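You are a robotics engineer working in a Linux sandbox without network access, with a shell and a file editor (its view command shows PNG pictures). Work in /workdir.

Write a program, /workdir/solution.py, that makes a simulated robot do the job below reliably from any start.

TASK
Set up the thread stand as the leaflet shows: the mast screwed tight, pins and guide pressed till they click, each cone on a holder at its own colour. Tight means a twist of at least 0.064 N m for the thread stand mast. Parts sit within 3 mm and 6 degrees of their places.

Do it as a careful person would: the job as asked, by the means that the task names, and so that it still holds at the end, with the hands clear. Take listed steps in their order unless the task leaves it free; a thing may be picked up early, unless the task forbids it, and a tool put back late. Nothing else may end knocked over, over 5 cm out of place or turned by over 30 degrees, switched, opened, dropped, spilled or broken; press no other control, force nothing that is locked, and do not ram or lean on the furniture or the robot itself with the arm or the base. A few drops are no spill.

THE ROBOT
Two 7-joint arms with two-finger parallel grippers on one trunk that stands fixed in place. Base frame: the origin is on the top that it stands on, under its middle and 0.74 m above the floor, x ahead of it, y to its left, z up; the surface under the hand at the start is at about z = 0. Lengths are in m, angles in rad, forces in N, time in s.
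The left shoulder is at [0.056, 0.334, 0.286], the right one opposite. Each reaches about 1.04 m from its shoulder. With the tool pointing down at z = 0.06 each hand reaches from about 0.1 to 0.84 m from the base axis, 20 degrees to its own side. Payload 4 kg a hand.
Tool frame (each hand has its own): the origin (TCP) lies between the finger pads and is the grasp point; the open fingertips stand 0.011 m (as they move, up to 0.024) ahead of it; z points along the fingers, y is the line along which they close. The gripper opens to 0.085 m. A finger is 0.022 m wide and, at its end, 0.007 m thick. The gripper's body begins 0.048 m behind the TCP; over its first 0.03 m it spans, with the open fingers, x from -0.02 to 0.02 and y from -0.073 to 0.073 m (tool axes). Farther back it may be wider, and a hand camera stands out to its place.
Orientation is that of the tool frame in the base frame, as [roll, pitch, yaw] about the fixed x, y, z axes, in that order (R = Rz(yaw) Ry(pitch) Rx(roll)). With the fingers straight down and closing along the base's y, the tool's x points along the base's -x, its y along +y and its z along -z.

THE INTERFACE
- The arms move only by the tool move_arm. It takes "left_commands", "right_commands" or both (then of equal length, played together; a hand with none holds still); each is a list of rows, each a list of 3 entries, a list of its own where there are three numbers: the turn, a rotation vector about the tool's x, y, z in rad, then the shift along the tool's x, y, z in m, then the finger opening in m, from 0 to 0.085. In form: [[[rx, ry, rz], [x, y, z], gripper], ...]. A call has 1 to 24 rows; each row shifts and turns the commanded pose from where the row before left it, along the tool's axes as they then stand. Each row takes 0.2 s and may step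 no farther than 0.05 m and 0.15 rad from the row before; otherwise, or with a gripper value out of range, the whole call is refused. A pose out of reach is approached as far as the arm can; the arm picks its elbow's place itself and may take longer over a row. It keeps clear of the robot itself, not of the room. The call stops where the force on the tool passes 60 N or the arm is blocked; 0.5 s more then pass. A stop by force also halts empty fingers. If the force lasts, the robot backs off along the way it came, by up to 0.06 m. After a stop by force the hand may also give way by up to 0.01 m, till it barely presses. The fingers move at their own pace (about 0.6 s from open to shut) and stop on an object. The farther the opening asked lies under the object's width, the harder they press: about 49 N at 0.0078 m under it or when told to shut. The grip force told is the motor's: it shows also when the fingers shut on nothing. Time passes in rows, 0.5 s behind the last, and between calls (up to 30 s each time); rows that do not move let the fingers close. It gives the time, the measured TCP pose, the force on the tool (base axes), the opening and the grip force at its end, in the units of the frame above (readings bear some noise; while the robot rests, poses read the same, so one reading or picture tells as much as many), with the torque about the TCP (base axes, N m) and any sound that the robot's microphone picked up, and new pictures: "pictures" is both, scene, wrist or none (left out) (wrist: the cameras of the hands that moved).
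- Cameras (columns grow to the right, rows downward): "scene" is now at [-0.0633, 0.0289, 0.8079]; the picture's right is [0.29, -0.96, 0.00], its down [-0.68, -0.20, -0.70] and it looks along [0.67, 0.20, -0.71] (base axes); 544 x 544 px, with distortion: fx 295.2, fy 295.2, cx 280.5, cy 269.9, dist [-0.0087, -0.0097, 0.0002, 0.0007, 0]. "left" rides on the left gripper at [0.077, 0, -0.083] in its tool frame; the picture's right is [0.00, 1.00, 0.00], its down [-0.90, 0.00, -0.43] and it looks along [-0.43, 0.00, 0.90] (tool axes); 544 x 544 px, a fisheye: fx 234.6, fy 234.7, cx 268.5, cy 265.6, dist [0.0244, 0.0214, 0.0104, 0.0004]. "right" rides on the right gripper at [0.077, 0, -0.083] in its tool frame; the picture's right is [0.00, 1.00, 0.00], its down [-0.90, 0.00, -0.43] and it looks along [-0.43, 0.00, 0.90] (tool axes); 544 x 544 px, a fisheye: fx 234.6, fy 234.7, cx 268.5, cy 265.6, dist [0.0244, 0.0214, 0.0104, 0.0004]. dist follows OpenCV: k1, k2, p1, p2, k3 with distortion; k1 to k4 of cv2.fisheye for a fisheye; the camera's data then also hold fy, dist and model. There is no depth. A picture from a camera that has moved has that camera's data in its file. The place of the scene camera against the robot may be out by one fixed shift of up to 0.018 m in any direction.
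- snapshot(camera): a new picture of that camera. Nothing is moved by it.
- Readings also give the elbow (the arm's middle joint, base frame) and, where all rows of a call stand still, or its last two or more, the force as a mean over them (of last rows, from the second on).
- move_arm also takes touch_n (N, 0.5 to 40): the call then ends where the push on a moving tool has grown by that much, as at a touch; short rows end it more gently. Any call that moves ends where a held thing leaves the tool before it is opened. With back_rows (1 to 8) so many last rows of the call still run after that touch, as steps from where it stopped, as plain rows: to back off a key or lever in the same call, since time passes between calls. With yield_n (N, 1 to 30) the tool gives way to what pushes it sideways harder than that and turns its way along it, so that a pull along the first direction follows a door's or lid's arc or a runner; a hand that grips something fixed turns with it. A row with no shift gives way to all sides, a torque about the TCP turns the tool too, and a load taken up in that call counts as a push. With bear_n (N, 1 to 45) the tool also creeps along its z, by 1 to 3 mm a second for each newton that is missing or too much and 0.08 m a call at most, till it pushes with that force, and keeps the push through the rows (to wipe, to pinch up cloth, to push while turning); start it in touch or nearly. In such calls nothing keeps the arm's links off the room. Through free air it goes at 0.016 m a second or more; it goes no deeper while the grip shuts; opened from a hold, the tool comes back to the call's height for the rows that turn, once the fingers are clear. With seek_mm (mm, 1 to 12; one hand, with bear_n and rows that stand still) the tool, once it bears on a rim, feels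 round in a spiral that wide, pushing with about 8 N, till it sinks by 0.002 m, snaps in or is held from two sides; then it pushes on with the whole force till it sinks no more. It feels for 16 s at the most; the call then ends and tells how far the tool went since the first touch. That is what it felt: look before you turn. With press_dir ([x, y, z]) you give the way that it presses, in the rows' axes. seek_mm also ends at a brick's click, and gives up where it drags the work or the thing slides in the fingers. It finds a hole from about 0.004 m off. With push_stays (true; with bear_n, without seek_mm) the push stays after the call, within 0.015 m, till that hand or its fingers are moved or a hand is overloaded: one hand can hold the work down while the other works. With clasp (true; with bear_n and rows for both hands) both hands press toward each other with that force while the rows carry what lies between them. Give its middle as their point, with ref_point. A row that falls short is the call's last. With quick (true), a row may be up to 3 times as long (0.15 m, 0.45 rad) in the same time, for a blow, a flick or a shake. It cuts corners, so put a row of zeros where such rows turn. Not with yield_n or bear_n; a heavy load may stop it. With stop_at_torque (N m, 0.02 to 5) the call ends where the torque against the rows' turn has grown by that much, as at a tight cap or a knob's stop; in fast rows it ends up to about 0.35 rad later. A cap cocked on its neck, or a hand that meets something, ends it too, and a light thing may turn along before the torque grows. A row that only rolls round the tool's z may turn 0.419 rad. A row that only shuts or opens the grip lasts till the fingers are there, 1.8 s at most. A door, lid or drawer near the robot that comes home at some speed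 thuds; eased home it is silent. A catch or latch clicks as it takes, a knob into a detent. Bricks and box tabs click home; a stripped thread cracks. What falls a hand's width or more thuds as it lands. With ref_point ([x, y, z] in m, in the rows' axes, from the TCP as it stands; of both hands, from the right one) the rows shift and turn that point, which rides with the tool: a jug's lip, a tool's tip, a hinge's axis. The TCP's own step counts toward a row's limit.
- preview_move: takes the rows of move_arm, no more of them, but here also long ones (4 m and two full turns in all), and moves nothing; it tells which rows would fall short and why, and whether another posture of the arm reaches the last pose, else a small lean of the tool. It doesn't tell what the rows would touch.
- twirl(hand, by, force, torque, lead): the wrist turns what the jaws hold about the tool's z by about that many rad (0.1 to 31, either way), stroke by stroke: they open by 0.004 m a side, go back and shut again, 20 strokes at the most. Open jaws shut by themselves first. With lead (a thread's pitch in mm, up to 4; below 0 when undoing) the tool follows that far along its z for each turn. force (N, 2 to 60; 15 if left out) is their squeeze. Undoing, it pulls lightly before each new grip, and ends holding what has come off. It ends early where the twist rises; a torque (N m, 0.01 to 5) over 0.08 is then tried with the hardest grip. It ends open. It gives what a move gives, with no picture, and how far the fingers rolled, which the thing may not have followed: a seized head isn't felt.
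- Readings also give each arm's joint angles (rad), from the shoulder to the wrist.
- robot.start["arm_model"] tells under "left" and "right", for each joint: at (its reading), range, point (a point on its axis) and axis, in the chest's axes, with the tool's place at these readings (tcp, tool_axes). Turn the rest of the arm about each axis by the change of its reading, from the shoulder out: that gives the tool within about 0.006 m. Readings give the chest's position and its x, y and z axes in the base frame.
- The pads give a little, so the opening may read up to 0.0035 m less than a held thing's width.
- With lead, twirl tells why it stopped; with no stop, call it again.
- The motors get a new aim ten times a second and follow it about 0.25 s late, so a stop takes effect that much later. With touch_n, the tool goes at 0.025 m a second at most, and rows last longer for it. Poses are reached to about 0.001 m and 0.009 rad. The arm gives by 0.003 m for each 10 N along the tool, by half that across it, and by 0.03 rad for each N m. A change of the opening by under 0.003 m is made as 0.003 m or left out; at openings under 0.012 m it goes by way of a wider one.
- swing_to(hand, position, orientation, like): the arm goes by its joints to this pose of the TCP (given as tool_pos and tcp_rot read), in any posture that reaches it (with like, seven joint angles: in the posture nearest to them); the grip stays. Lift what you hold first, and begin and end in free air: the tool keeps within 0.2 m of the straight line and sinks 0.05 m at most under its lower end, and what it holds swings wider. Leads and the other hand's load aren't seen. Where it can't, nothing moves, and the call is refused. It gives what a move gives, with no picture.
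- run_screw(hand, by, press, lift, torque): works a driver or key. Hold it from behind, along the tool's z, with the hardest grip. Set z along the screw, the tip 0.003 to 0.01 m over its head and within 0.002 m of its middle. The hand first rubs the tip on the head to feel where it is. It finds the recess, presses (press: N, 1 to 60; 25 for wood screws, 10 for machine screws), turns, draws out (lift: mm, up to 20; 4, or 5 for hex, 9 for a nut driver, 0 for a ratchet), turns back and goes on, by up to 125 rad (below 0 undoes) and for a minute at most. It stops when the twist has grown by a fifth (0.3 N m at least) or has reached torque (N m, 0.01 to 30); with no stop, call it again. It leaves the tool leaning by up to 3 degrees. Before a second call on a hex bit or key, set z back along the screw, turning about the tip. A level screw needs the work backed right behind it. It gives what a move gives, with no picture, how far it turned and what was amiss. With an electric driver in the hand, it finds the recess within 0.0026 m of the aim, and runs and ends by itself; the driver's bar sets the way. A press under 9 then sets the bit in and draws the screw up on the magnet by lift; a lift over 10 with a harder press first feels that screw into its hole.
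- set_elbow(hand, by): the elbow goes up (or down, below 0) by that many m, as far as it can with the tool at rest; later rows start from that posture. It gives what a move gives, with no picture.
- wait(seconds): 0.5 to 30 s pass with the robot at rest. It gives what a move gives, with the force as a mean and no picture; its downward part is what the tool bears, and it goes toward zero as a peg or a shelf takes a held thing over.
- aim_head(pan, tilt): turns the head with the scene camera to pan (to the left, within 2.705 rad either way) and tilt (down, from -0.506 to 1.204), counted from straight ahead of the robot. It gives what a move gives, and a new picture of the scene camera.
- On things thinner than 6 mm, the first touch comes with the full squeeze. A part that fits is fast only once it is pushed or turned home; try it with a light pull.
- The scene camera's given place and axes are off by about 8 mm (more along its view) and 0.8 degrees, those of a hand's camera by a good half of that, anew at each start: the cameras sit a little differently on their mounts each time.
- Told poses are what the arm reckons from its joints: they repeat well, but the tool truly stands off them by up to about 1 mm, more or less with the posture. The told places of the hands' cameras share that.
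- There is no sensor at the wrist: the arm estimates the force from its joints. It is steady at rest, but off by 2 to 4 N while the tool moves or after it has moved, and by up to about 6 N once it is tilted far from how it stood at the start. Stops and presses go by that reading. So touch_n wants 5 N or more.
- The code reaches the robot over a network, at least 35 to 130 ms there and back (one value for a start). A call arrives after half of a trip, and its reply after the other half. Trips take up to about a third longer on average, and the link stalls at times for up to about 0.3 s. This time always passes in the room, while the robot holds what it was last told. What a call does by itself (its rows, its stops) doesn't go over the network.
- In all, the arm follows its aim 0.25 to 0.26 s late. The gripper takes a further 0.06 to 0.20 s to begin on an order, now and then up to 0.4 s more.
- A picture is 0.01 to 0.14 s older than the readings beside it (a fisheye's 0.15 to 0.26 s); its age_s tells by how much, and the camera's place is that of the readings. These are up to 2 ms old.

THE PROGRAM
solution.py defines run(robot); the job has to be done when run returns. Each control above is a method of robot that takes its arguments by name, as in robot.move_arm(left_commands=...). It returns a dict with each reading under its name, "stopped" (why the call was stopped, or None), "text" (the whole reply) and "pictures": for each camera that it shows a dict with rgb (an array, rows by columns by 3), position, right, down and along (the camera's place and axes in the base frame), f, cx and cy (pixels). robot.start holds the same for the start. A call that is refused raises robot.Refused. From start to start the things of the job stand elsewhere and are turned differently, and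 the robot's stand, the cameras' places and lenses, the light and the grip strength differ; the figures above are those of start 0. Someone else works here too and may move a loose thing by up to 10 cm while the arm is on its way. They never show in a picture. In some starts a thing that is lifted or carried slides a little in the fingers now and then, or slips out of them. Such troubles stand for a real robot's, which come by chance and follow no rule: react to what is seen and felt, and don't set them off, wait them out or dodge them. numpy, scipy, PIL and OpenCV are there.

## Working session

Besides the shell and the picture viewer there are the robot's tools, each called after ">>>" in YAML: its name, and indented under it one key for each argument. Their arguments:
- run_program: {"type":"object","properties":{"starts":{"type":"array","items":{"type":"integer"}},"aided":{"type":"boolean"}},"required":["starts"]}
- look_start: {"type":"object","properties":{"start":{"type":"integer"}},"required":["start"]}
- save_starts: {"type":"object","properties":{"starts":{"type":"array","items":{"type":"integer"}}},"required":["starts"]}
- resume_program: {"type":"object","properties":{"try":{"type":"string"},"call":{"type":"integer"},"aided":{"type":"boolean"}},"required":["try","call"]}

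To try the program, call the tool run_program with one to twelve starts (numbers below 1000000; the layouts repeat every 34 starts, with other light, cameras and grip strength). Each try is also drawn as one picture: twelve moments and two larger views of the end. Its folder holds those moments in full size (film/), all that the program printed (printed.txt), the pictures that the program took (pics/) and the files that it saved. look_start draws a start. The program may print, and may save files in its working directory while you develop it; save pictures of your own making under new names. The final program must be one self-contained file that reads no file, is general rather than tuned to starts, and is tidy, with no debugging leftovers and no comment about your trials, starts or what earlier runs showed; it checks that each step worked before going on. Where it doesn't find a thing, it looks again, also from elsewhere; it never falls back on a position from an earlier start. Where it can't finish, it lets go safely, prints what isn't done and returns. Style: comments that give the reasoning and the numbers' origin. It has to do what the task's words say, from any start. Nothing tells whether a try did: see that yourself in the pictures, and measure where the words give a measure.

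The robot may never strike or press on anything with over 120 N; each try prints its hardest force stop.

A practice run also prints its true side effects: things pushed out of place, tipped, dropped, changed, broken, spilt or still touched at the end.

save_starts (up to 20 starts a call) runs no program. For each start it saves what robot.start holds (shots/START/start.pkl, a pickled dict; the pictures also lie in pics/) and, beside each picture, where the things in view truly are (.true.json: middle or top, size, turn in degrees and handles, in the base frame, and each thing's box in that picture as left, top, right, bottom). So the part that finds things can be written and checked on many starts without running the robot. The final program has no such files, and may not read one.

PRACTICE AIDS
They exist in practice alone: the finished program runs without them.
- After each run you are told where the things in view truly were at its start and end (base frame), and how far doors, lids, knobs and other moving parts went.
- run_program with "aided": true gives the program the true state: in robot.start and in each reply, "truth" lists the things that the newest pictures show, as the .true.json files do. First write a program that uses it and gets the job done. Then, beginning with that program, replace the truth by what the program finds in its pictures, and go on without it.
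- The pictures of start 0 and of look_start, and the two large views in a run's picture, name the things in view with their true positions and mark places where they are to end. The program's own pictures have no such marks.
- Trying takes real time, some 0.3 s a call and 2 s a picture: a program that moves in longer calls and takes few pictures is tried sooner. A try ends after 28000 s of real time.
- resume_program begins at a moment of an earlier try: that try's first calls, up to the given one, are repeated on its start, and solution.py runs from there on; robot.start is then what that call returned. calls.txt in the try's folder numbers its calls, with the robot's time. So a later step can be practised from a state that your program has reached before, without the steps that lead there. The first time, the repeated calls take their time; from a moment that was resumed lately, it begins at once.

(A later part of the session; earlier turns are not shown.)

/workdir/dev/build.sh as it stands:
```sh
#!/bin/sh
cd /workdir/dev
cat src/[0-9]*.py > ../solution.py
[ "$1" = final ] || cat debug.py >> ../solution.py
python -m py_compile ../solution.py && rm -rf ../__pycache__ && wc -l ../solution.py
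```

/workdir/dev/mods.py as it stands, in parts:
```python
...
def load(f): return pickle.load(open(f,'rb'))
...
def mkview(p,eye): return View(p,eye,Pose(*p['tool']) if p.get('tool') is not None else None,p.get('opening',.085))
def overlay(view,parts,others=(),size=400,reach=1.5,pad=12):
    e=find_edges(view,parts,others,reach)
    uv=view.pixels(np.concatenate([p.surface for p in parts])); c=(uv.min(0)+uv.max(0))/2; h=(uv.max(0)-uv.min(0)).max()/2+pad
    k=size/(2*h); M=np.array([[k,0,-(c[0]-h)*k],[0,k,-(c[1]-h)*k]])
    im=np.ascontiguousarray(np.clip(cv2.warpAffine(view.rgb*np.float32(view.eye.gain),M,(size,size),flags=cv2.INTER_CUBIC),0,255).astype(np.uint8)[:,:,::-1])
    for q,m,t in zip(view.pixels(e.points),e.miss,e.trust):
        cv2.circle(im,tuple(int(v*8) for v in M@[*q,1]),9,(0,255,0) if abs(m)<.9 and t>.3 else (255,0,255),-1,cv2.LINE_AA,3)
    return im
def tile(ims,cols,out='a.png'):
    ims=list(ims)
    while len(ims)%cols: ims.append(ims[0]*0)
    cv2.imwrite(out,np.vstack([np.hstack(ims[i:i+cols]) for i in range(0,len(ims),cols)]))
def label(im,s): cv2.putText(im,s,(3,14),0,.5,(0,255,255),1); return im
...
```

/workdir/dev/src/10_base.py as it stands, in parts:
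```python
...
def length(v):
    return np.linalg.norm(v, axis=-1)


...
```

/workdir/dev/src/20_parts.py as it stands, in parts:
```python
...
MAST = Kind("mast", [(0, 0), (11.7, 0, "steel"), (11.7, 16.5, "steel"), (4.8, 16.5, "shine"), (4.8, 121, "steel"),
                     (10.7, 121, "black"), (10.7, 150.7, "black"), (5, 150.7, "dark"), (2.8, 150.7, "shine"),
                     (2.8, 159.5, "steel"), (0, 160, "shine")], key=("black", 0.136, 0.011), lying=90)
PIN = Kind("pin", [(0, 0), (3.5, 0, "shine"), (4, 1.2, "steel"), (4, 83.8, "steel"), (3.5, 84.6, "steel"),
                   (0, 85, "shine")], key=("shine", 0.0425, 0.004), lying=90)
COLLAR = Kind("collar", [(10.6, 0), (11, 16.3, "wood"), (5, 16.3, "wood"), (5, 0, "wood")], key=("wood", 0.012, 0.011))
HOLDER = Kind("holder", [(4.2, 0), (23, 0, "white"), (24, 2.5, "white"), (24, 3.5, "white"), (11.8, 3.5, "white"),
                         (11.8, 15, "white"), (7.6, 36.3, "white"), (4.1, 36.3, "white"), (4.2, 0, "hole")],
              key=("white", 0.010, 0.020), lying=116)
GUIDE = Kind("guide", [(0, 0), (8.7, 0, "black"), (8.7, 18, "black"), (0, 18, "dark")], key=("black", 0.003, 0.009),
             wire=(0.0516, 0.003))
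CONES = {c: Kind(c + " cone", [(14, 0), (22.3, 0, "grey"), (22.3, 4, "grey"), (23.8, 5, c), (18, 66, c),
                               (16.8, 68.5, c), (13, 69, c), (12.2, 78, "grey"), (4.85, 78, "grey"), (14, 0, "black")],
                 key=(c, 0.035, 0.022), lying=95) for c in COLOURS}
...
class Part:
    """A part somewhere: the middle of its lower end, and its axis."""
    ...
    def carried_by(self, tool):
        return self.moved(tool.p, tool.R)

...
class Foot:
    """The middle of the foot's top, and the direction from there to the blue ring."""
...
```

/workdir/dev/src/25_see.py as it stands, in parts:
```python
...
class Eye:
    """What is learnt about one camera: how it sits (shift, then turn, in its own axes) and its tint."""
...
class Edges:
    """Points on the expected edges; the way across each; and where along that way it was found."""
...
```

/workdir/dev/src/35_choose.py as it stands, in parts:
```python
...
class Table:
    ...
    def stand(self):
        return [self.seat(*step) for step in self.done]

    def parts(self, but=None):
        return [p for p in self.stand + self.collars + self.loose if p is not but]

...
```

>>> run_program:
  starts: [0]
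  aided: true

```text
start 0: the program crashed; ended at 137 s after 97 calls; force stops 0; side effects: none; picture: runs/017_start0/film.png
truly, at the start (base frame, m): thread stand foot middle [0.469, 0.041, 0.023], turned 156.0 degrees; cone holder middle [0.523, 0.225, 0.027], turned -39.0 degrees; red thread cone middle [0.407, 0.212, 0.048], turned 135.0 degrees; cone holder middle [0.449, 0.281, 0.027], turned 135.0 degrees; yellow thread cone middle [0.3, 0.281, 0.048], turned -49.0 degrees; cone holder middle [0.429, 0.374, 0.024], turned 74.0 degrees; blue thread cone middle [0.32, 0.188, 0.048], turned 135.0 degrees; thread stand mast middle [0.77, -0.032, 0.089], turned 135.0 degrees; spool pin middle [0.653, 0.084, 0.052], turned 135.0 degrees; spool pin middle [0.691, 0.047, 0.052], turned 135.0 degrees; spool pin middle [0.728, 0.009, 0.052], turned 135.0 degrees; thread guide middle [0.687, -0.086, 0.018], turned -109.0 degrees; thread stand leaflet middle [0.275, -0.161, 0.133], turned 138.0 degrees; thread stand project board middle [0.49, 0.062, 0.013], turned 135.0 degrees
truly, at the end (base frame, m): thread stand foot middle [0.469, 0.041, 0.023], turned 156.0 degrees; cone holder middle [0.523, 0.225, 0.027], turned -39.0 degrees; red thread cone middle [0.407, 0.212, 0.048], turned 135.0 degrees; cone holder middle [0.449, 0.281, 0.027], turned 135.0 degrees; yellow thread cone middle [0.3, 0.281, 0.048], turned -49.0 degrees; cone holder middle [0.429, 0.374, 0.024], turned 74.0 degrees; blue thread cone middle [0.32, 0.188, 0.048], turned 135.0 degrees; thread stand mast middle [0.77, -0.032, 0.089], turned 135.0 degrees; spool pin middle [0.653, 0.084, 0.052], turned 135.0 degrees; spool pin middle [0.691, 0.047, 0.052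], turned 135.0 degrees; spool pin middle [0.728, 0.009, 0.052], turned 135.0 degrees; thread guide middle [0.687, -0.086, 0.018], turned -109.0 degrees; thread stand project board middle [0.49, 0.062, 0.013], turned 135.0 degrees; balm tin middle [0.958, -0.237, 0.01], turned 127.0 degrees; cologne carton middle [0.873, -0.322, 0.012], turned -139.0 degrees; blue gift box right front ear middle [0.984, -0.334, 0.002], turned to -0.0 degrees (shut 90.0, open 0.0)
truly, parts that move: blue gift box right front ear turns from 90 (shut) to 0 (open) degrees: -0 at the start, -0 to -0 on the way, -0 at the end
Traceback (most recent call last):
  File "solution.py", line 1716, in run
    _run(_Robot(robot))
    ~~~~^^^^^^^^^^^^^^^
  File "solution.py", line 1643, in run
    job.work()
    ~~~~~~~~^^
  File "solution.py", line 1672, in g
    show(*a, **k); return f(*a, **k)
                          ~^^^^^^^^^
  File "solution.py", line 1629, in work
    self.next_part([step for step in steps if step in self.to_do()])
    ~~~~~~~~~~~~~~^^^^^^^^^^^^^^^^^^^^^^^^^^^^^^^^^^^^^^^^^^^^^^^^^^
  File "solution.py", line 1595, in next_part
    return self.put_on(self.take(part, ways), its)
                       ~~~~~~~~~^^^^^^^^^^^^
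  File "solution.py", line 1667, in g
    r = f(*a, **k); show(r, *a, **k); return r
  File "solution.py", line 1672, in g
    show(*a, **k); return f(*a, **k)
                          ~^^^^^^^^^
  File "solution.py", line 1399, in take
    listed = table.loose[table.loose.index(listed)] = seen
                         ~~~~~~~~~~~~~~~~~^^^^^^^^
ValueError: Part(kind=<<run_path>.Kind object at 0x7f69564b9550>, base=array([ 0.7711, -0.0332,  0.009 ]), axis=array([-0.,  0.,  1.])) is not in list
```

```bash
cd /workdir/dev; cat ../runs/017_start0/log.txt | head -50; python - <<'E'
p='src/50_job.py'; s=open(p).read()
s=s.replace("listed = table.loose[table.loose.index(listed)] = seen","table.loose[table.loose.index(listed)] = listed = seen")
open(p,'w').write(s)
E
./build.sh
```

```text
  52.2 calibrated [1.5, -1.7, 8.1, -5.7, -1.1, 3.4] share 0.96 [467.7, 41.4, 21.0]
  99.2 calibrated [3.7, 0.6, -3.2, -10.8, 4.1, 4.4] share 0.98 [469.6, 39.9, 21.0]
  99.2 search collar | collar [728.9, 8.3, 17.1] tilt 0.0 0.93/74 | collar [691.5, 45.6, 17.1] tilt 0.0 0.80/94 | collar [654.6, 83.1, 15.5] tilt 2.6 0.82/87
 125.2 search collar | collar [728.7, 8.4, 17.1] tilt 0.0 0.85/84 | collar [653.6, 83.1, 17.1] tilt 0.0 0.78/108 | collar [691.9, 45.8, 15.8] tilt 1.9 0.78/102
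 125.2 search blue cone | blue cone [318.9, 188.6, 48.0] tilt 0.0 0.82/297
 125.2 search red cone | red cone [406.2, 212.2, 48.0] tilt 0.0 0.68/396
 125.2 search yellow cone | yellow cone [300.9, 280.4, 48.0] tilt 0.0 0.81/364
 125.2 search holder | holder [430.9, 373.3, 24.8] tilt 14.9 0.77/198 | holder [523.4, 224.8, 27.2] tilt 0.0 0.73/254 | holder [450.1, 281.2, 27.1] tilt 0.0 0.81/208
 125.2 search mast | mast [771.3, -33.1, 89.0] tilt 0.0 0.95/244
 125.2 search guide | guide [687.8, -87.7, 18.0] tilt 0.0 0.89/369
 125.2 TAKE mast [771.3, -33.1, 89.0] tilt 0.0 call 92 pic 15 real 110
 137.4   foot False [0.0, 0.0] 0.00/0
 137.4   locate ([-0.2, -0.1, 0.0], 0.0) fit 0.87/152
 137.4 Traceback (most recent call last):
  File "solution.py", line 1716, in run
    _run(_Robot(robot))
    ~~~~^^^^^^^^^^^^^^^
  File "solution.py", line 1643, in run
    job.work()
    ~~~~~~~~^^
  File "solution.py", line 1672, in g
    show(*a, **k); return f(*a, **k)
                          ~^^^^^^^^^
  File "solution.py", line 1629, in work
    self.next_part([step for step in steps if step in self.to_do()])
    ~~~~~~~~~~~~~~^^^^^^^^^^^^^^^^^^^^^^^^^^^^^^^^^^^^^^^^^^^^^^^^^^
  File "solution.py", line 1595, in next_part
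    return self.put_on(self.take(part, ways), its)
                       ~~~~~~~~~^^^^^^^^^^^^
  File "solution.py", line 1667, in g
    r = f(*a, **k); show(r, *a, **k); return r
  File "solution.py", line 1672, in g
    show(*a, **k); return f(*a, **k)
                          ~^^^^^^^^^
  File "solution.py", line 1399, in take
    listed = table.loose[table.loose.index(listed)] = seen
                         ~~~~~~~~~~~~~~~~~^^^^^^^^
ValueError: Part(kind=<<run_path>.Kind object at 0x7f69564b9550>, base=array([ 0.7711, -0.0332,  0.009 ]), axis=array([-0.,  0.,  1.])) is not in list

 137.4 END real 119
1720 ../solution.py
```

>>> run_program:
  starts: [0]
  aided: true

```text
start 0: the program ran to its end; ended at 617 s after 314 calls; force stops 0; side effects: ts pin1 is still touched; picture: runs/018_start0/film.png
truly, at the start (base frame, m): thread stand foot middle [0.469, 0.041, 0.023], turned 156.0 degrees; cone holder middle [0.523, 0.225, 0.027], turned -39.0 degrees; red thread cone middle [0.407, 0.212, 0.048], turned 135.0 degrees; cone holder middle [0.449, 0.281, 0.027], turned 135.0 degrees; yellow thread cone middle [0.3, 0.281, 0.048], turned -49.0 degrees; cone holder middle [0.429, 0.374, 0.024], turned 74.0 degrees; blue thread cone middle [0.32, 0.188, 0.048], turned 135.0 degrees; thread stand mast middle [0.77, -0.032, 0.089], turned 135.0 degrees; spool pin middle [0.653, 0.084, 0.052], turned 135.0 degrees; spool pin middle [0.691, 0.047, 0.052], turned 135.0 degrees; spool pin middle [0.728, 0.009, 0.052], turned 135.0 degrees; thread guide middle [0.687, -0.086, 0.018], turned -109.0 degrees; thread stand leaflet middle [0.275, -0.161, 0.133], turned 138.0 degrees; thread stand project board middle [0.49, 0.062,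 0.013], turned 135.0 degrees
truly, at the end (base frame, m): thread stand foot middle [0.469, 0.041, 0.023], turned 155.0 degrees; cone holder middle [0.524, 0.225, 0.027], turned -39.0 degrees; red thread cone middle [0.407, 0.212, 0.048], turned 135.0 degrees; cone holder middle [0.449, 0.281, 0.027], turned 135.0 degrees; yellow thread cone middle [0.3, 0.281, 0.048], turned -49.0 degrees; cone holder middle [0.43, 0.374, 0.024], turned 74.0 degrees; blue thread cone middle [0.32, 0.188, 0.048], turned 135.0 degrees; thread stand mast middle [0.469, 0.041, 0.105], turned 142.0 degrees; spool pin middle [0.653, 0.084, 0.052], turned 135.0 degrees; spool pin middle [0.341, 0.611, 0.321], turned -150.0 degrees; spool pin middle [0.417, 0.036, 0.063], turned 32.0 degrees; thread guide middle [0.687, -0.086, 0.018], turned -109.0 degrees
truly, parts that move: blue gift box right front ear turns from 90 (shut) to 0 (open) degrees: -0 at the start, -0 to -0 on the way, -0 at the end
the pin at blue is not seated; trying again
the pin is not where it was; trying again
there is no way to carry the pin there; trying again
giving up: the pin slipped out of the fingers
not done: pin at blue, pin at red, pin at yellow, holder at blue, holder at red, holder at yellow, blue cone, red cone, yellow cone, guide
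```

```bash
cd /workdir/dev; cat ../runs/018_start0/log.txt | tail -n +11; cat mods.py
```

```text
 122.5 TAKE mast [771.3, -33.3, 89.0] tilt 0.0 call 92 pic 15 real 100
 134.1   foot False [0.0, 0.0] 0.00/0
 134.1   locate ([-0.8, -0.1, 0.4], 0.5) fit 0.83/153
 140.7   locate ([0.1, 0.3, -0.4], 0.0) fit 0.80/335
 143.4   took right width 0.0215 slant 22 held [51.8, 0.0, 140.0] [-0.377 -0.    -0.926]
 153.3   load pic 17 moved [-0.9, -0.4, 0.4] 0.4 deg share 0.59 -> 0.82/103
 153.3   foot True [-0.1, -0.1] 0.98/523
 158.4   load pic 18 moved [0.2, 0.4, -0.0] 0.2 deg share 0.74 -> 0.83/105
 158.4   foot True [-0.2, 0.1] 0.97/538
 162.7   call 122 move_arm stopped in row 10 (right hand): the force on the tool changed by as much as was asked; the commanded pose now lies on the row's line, as far along as the tool got None 
 162.7   lower True at [469.6, 39.5, 30.0] push 3.8 click False
 172.0   foot True [0.1, 0.1] 0.98/426
 240.9   call 136 twirl None None 16.057
 293.9   call 137 twirl the twist at the wrist rose to the torque asked for None 8.762
 305.3   call 138 twirl the twist at the wrist rose to the torque asked for None 0.035
 309.0   foot True [-0.2, -0.5] 0.95/403
 309.0   seated mast True 0.88/177 pic 20
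 309.0 TAKE pin [728.6, 8.2, 51.5] tilt 0.0 call 142 pic 21 real 360
 318.3   foot True [-0.4, 0.1] 0.97/103
 318.3   locate ([-0.1, -0.0, -0.0], 0.1) fit 0.50/26
 326.9   locate ([0.1, -0.2, -0.0], 0.1) fit 0.38/53
 331.2   took right width 0.0081 slant 22 held [27.2, 0.0, 77.6] [-0.374 -0.    -0.927]
 350.0   load pic 23 moved [-0.7, 0.1, -0.0] 0.4 deg share 0.00 -> 0.00/0
 350.0   foot True [0.8, 0.6] 0.93/525
 352.9   load pic 24 moved [-0.4, 0.3, -0.1] 0.3 deg share 0.00 -> 0.00/0
 352.9   foot True [-0.1, 0.1] 0.93/518
 363.5   call 186 move_arm stopped in row 9 (right hand): the force on the tool changed by as much as was asked; the commanded pose now lies on the row's line, as far along as the tool got None 
 363.5   lower True at [417.3, 35.8, 24.9] push -0.2 click False
 365.8   call 189 move_arm None snap 
 366.6   press 9.1 at [417.7, 35.8, 21.3] click True
 370.2   foot True [-0.0, -0.2] 0.93/511
 370.2   seated pin at blue False 0.31/35 pic 25
 370.2 ## the pin at blue is not seated; trying again
 382.6   foot True [-0.5, -0.5] 0.90/398
 382.6   foot True [0.2, 0.4] 0.91/426
 382.6 search pin
 407.6   foot True [0.3, -0.3] 0.96/388
 407.6   foot True [-0.6, -0.2] 0.93/418
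 407.6 search pin
 436.0   foot True [0.4, -0.4] 0.88/321
 436.0   foot True [0.2, 0.7] 0.94/395
 436.0 search pin
 462.1   foot True [-0.5, 0.8] 0.86/330
 462.1   foot True [0.0, -0.9] 0.94/391
 462.1 search pin
 503.4   foot True [-2.4, 1.7] 0.79/297
 503.4   foot True [0.6, 0.2] 0.95/220
 503.4 search pin | pin [552.2, 245.8, 48.2] tilt 21.4 0.67/55
 503.4 TAKE pin [552.2, 245.8, 48.2] tilt 21.4 call 246 pic 36 real 593
 515.0   foot True [-0.3, -0.1] 0.84/183
 515.0   locate ([3.0, -1.5, 0.4], 23.1) fit 0.54/39
 523.2   locate None fit 0.38/68
 523.2 search pin
 523.2 ## the pin is not where it was; trying again
 540.8   foot True [-0.2, 0.0] 0.81/327
 540.8   foot True [0.5, 0.2] 0.91/381
 540.8 search pin
 559.5   foot True [-0.1, 0.2] 0.96/216
 559.5   foot True [-0.4, -0.5] 0.84/299
 559.5 search pin
 576.4   foot True [0.8, 0.0] 0.93/426
 576.4   foot True [0.2, -0.2] 0.90/448
 576.4 search pin | pin [690.6, 46.0, 51.2] tilt 0.4 0.81/32
 576.4 TAKE pin [691.2, 45.4, 51.5] tilt 0.0 call 286 pic 44 real 676
 589.3   foot False [0.0, 0.0] 0.00/0
 589.3   locate ([-1.2, 1.5, -0.0], 0.1) fit 0.64/33
 597.5   locate ([-0.2, -0.2, 0.0], 0.0) fit 0.48/81
 604.2   took left width 0.0081 slant 8 held [-9.5, 0.0, 81.1] [ 0.142 -0.    -0.99 ]
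 604.2   NO TRAVEL left [414.8, 34.9, 124.6]
 604.2   NO TRAVEL left [414.6, 35.2, 124.6]
 604.2   NO TRAVEL left [497.8, -3.4, 124.6]
 604.2   NO TRAVEL left [491.7, 89.2, 124.6]
 604.2   NO TRAVEL left [489.2, 90.3, 124.6]
 604.2   NO TRAVEL left [489.6, 90.4, 124.6]
 604.2 ## there is no way to carry the pin there; trying again
 604.2   PUT DOWN tilt 0.0
 604.2   NO TRAVEL left [548.9, -119.0, 102.6]
 604.2   NO TRAVEL left [548.9, -118.6, 102.6]
 604.2   NO TRAVEL left [549.0, -118.2, 102.6]
 604.2   NO TRAVEL left [549.3, -117.8, 102.6]
 604.2   NO TRAVEL left [549.6, -117.5, 102.6]
 604.2   NO TRAVEL left [549.9, -117.2, 102.6]
 607.9   call 308 move_arm stopped in row 11 (left hand): the force on the tool changed by as much as was asked; the commanded pose now lies on the row's line, as far along as the tool got None 
 607.9 ## giving up: the pin slipped out of the fingers
 617.4 ## not done: pin at blue, pin at red, pin at yellow, holder at blue, holder at red, holder at yellow, blue cone, red cone, yellow cone, guide
 617.4 END real 718
import glob,pickle,sys,time
for _f in sorted(glob.glob('/workdir/dev/src/[0-9]*.py')):
    exec(compile(open(_f).read(),_f,'exec'),globals())
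np.set_printoptions(precision=4,suppress=True,linewidth=200)
def load(f): return pickle.load(open(f,'rb'))
def things(T): return T['things'] if isinstance(T,dict) else T
def true_foot(T):
    f=[t for t in things(T) if 'foot' in t['name']][0]; return Foot(np.r_[f['centre'][:2],FOOT_TOP],rad(f['yaw']+30))
def mkview(p,eye): return View(p,eye,Pose(*p['tool']) if p.get('tool') is not None else None,p.get('opening',.085))
def overlay(view,parts,others=(),size=400,reach=1.5,pad=12):
    e=find_edges(view,parts,others,reach)
    uv=view.pixels(np.concatenate([p.surface for p in parts])); c=(uv.min(0)+uv.max(0))/2; h=(uv.max(0)-uv.min(0)).max()/2+pad
    k=size/(2*h); M=np.array([[k,0,-(c[0]-h)*k],[0,k,-(c[1]-h)*k]])
    im=np.ascontiguousarray(np.clip(cv2.warpAffine(view.rgb*np.float32(view.eye.gain),M,(size,size),flags=cv2.INTER_CUBIC),0,255).astype(np.uint8)[:,:,::-1])
    for q,m,t in zip(view.pixels(e.points),e.miss,e.trust):
        cv2.circle(im,tuple(int(v*8) for v in M@[*q,1]),9,(0,255,0) if abs(m)<.9 and t>.3 else (255,0,255),-1,cv2.LINE_AA,3)
    return im
def tile(ims,cols,out='a.png'):
    ims=list(ims)
    while len(ims)%cols: ims.append(ims[0]*0)
    cv2.imwrite(out,np.vstack([np.hstack(ims[i:i+cols]) for i in range(0,len(ims),cols)]))
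def label(im,s): cv2.putText(im,s,(3,14),0,.5,(0,255,255),1); return im
def data16(s,h):
    cal=load('/workdir/dev/cal16.pkl')[s,h]; eye=Eye(); eye.mount,eye.gain=cal[:2]
    P=load(f'/workdir/runs/016_start{s}/pics.pkl'); T={}
    for p in P:
        for t in things(p['truth']): T[t['name'],tuple(t['centre'])]=t
    return [mkview(p,eye) for p in P if p['hand']==h],Foot(cal[2],cal[3]),list(T.values())
def vs_truth(part,T):
    key={'collar':'spool pin','pin':'spool pin','holder':'cone holder'}.get(part.kind.name,part.kind.name.replace(' ',' thread '))
    c=[t for t in T if t['name'].endswith(key)]
    if not c: return 'none'
    t=min(c,key=lambda t:length(np.array(t['centre'])-part.middle))
    return '%s tilt %.0f/%d'%(np.round((part.middle-t['centre'])*1000,1),np.degrees(part.tilt),t['tilt'])
```

View /workdir/runs/018_start0/film.png

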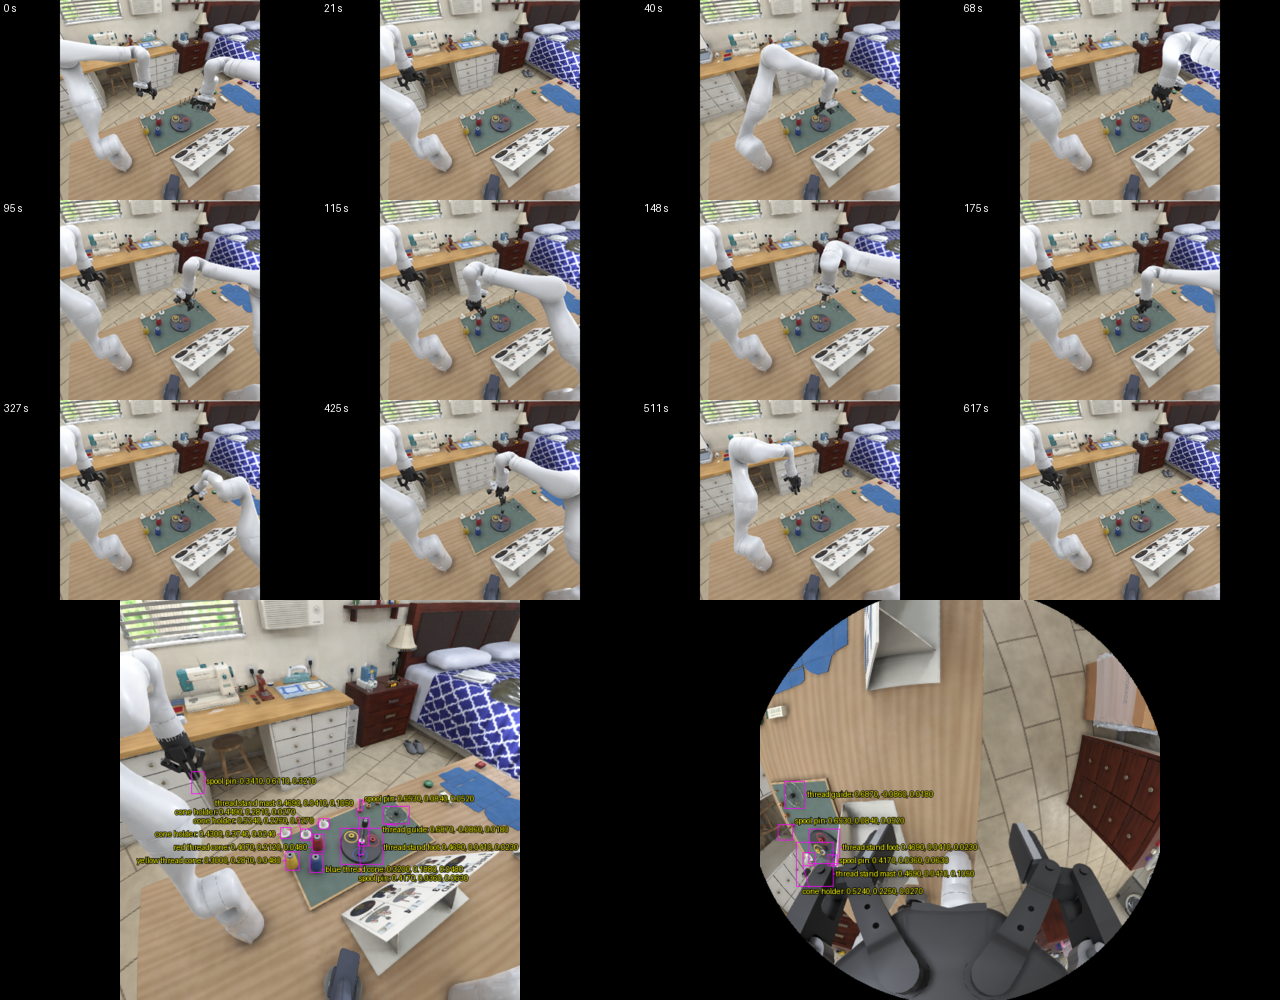

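```bash
cd /workdir/dev; cat > pv.py <<'E'
# pv.py RUN out cols size idx:what ...   what: held | seat:<kind>:<colour> | loose:<name> | full
from mods import *
KINDS={k.name:k for k in [MAST,PIN,COLLAR,HOLDER,GUIDE,*CONES.values()]}
def state(p):
    eye=Eye(); eye.mount,eye.gain=p['mount'],p['gain']; v=mkview(p,eye); t=Table(); t.foot=Foot(*p['foot'])
    mk=lambda x:Part(KINDS[x[0]],x[1],x[2])
    t.loose=[mk(x) for x in p['loose']]; t.collars=[mk(x) for x in p['collars']]; t.done=[(KINDS[a],b) for a,b in p['done']]
    return v,t,(mk(p['held']).carried_by(v.tool) if p['held'] else None)
if __name__=='__main__':
    P=load(f'/workdir/runs/{sys.argv[1]}/pics.pkl'); ims=[]; size=int(sys.argv[3])
    for a in sys.argv[4:]:
        i,*w=a.split(':'); p=P[int(i)]
        if not w:
            ims.append(label(cv2.resize(np.ascontiguousarray(p['rgb'][:,:,::-1]),(size,size),interpolation=cv2.INTER_AREA),a)); continue
        v,t,held=state(p); raw=w[-1]=='raw'
        if w[0]=='held': parts=[held]; oth=[]
        elif w[0]=='last': parts=[t.stand[-1]]; oth=t.stand[:-1]+t.foot.bosses
        elif w[0]=='foot': parts=t.foot.bosses; oth=t.stand+([held] if held else [])
        else: parts=[min([q for q in t.loose if w[0] in q.kind.name],key=lambda q:length(q.middle-v.tool.p))]; oth=t.parts(parts[0])
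        if raw:
            f0=find_edges; import mods; mods.find_edges=lambda *a:Edges(np.zeros((0,3)),0,0,[],[],0)
        ims.append(label(overlay(v,parts,oth,size,pad=25),a))
        if raw: mods.find_edges=f0
    tile(ims,int(sys.argv[2]))
E
python pv.py 018_start0 4 330 21:pin 21:pin:raw 22:pin 22:pin:raw 23:held:raw 24:held:raw 25:last 25:last:raw 17:held 17:held:raw 45:pin:raw 46:pin:raw
```

```text
Traceback (most recent call last):
  File "/workdir/dev/pv.py", line 12, in <module>
    i,*w=a.split(':'); p=P[int(i)]
                         ~^^^^^^^^
IndexError: list index out of range
```

View /workdir/dev/a.png

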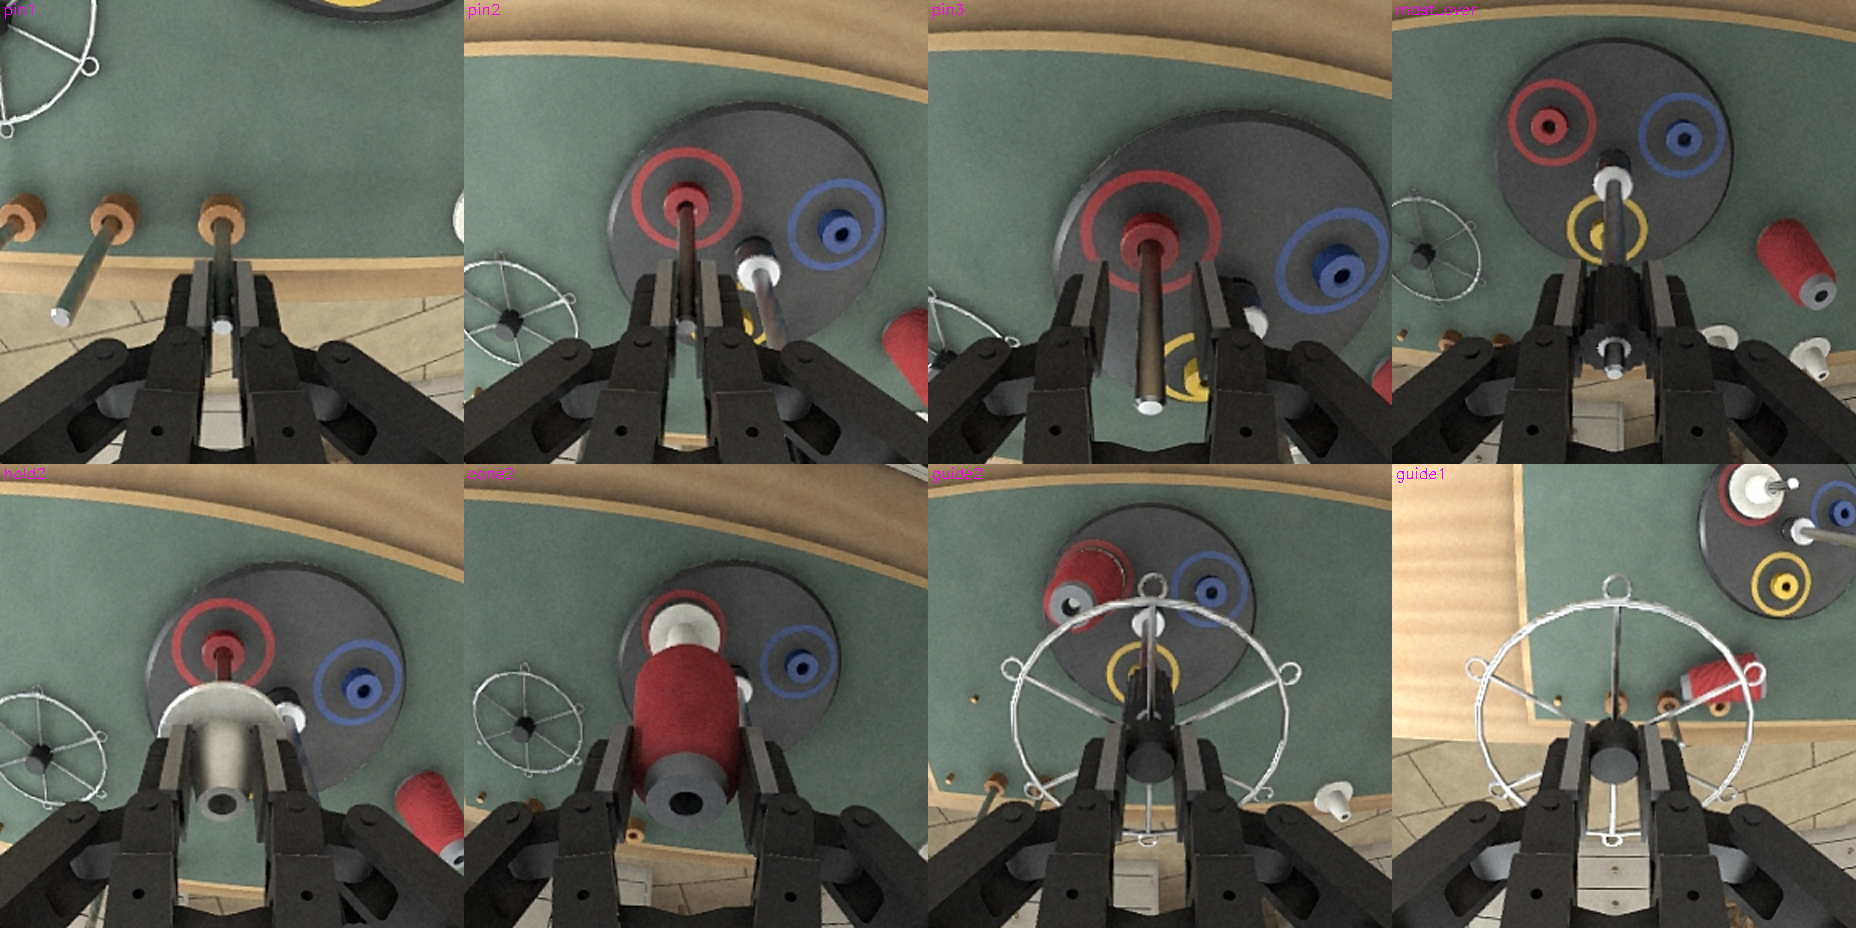

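```bash
cd /workdir/dev; python pv.py 018_start0 4 330 21:pin 21:pin:raw 22:pin 22:pin:raw 23:held:raw 24:held:raw 25:last 25:last:raw 17:held 17:held:raw 44:pin:raw 45:pin:raw
```

```text
(no output)
```

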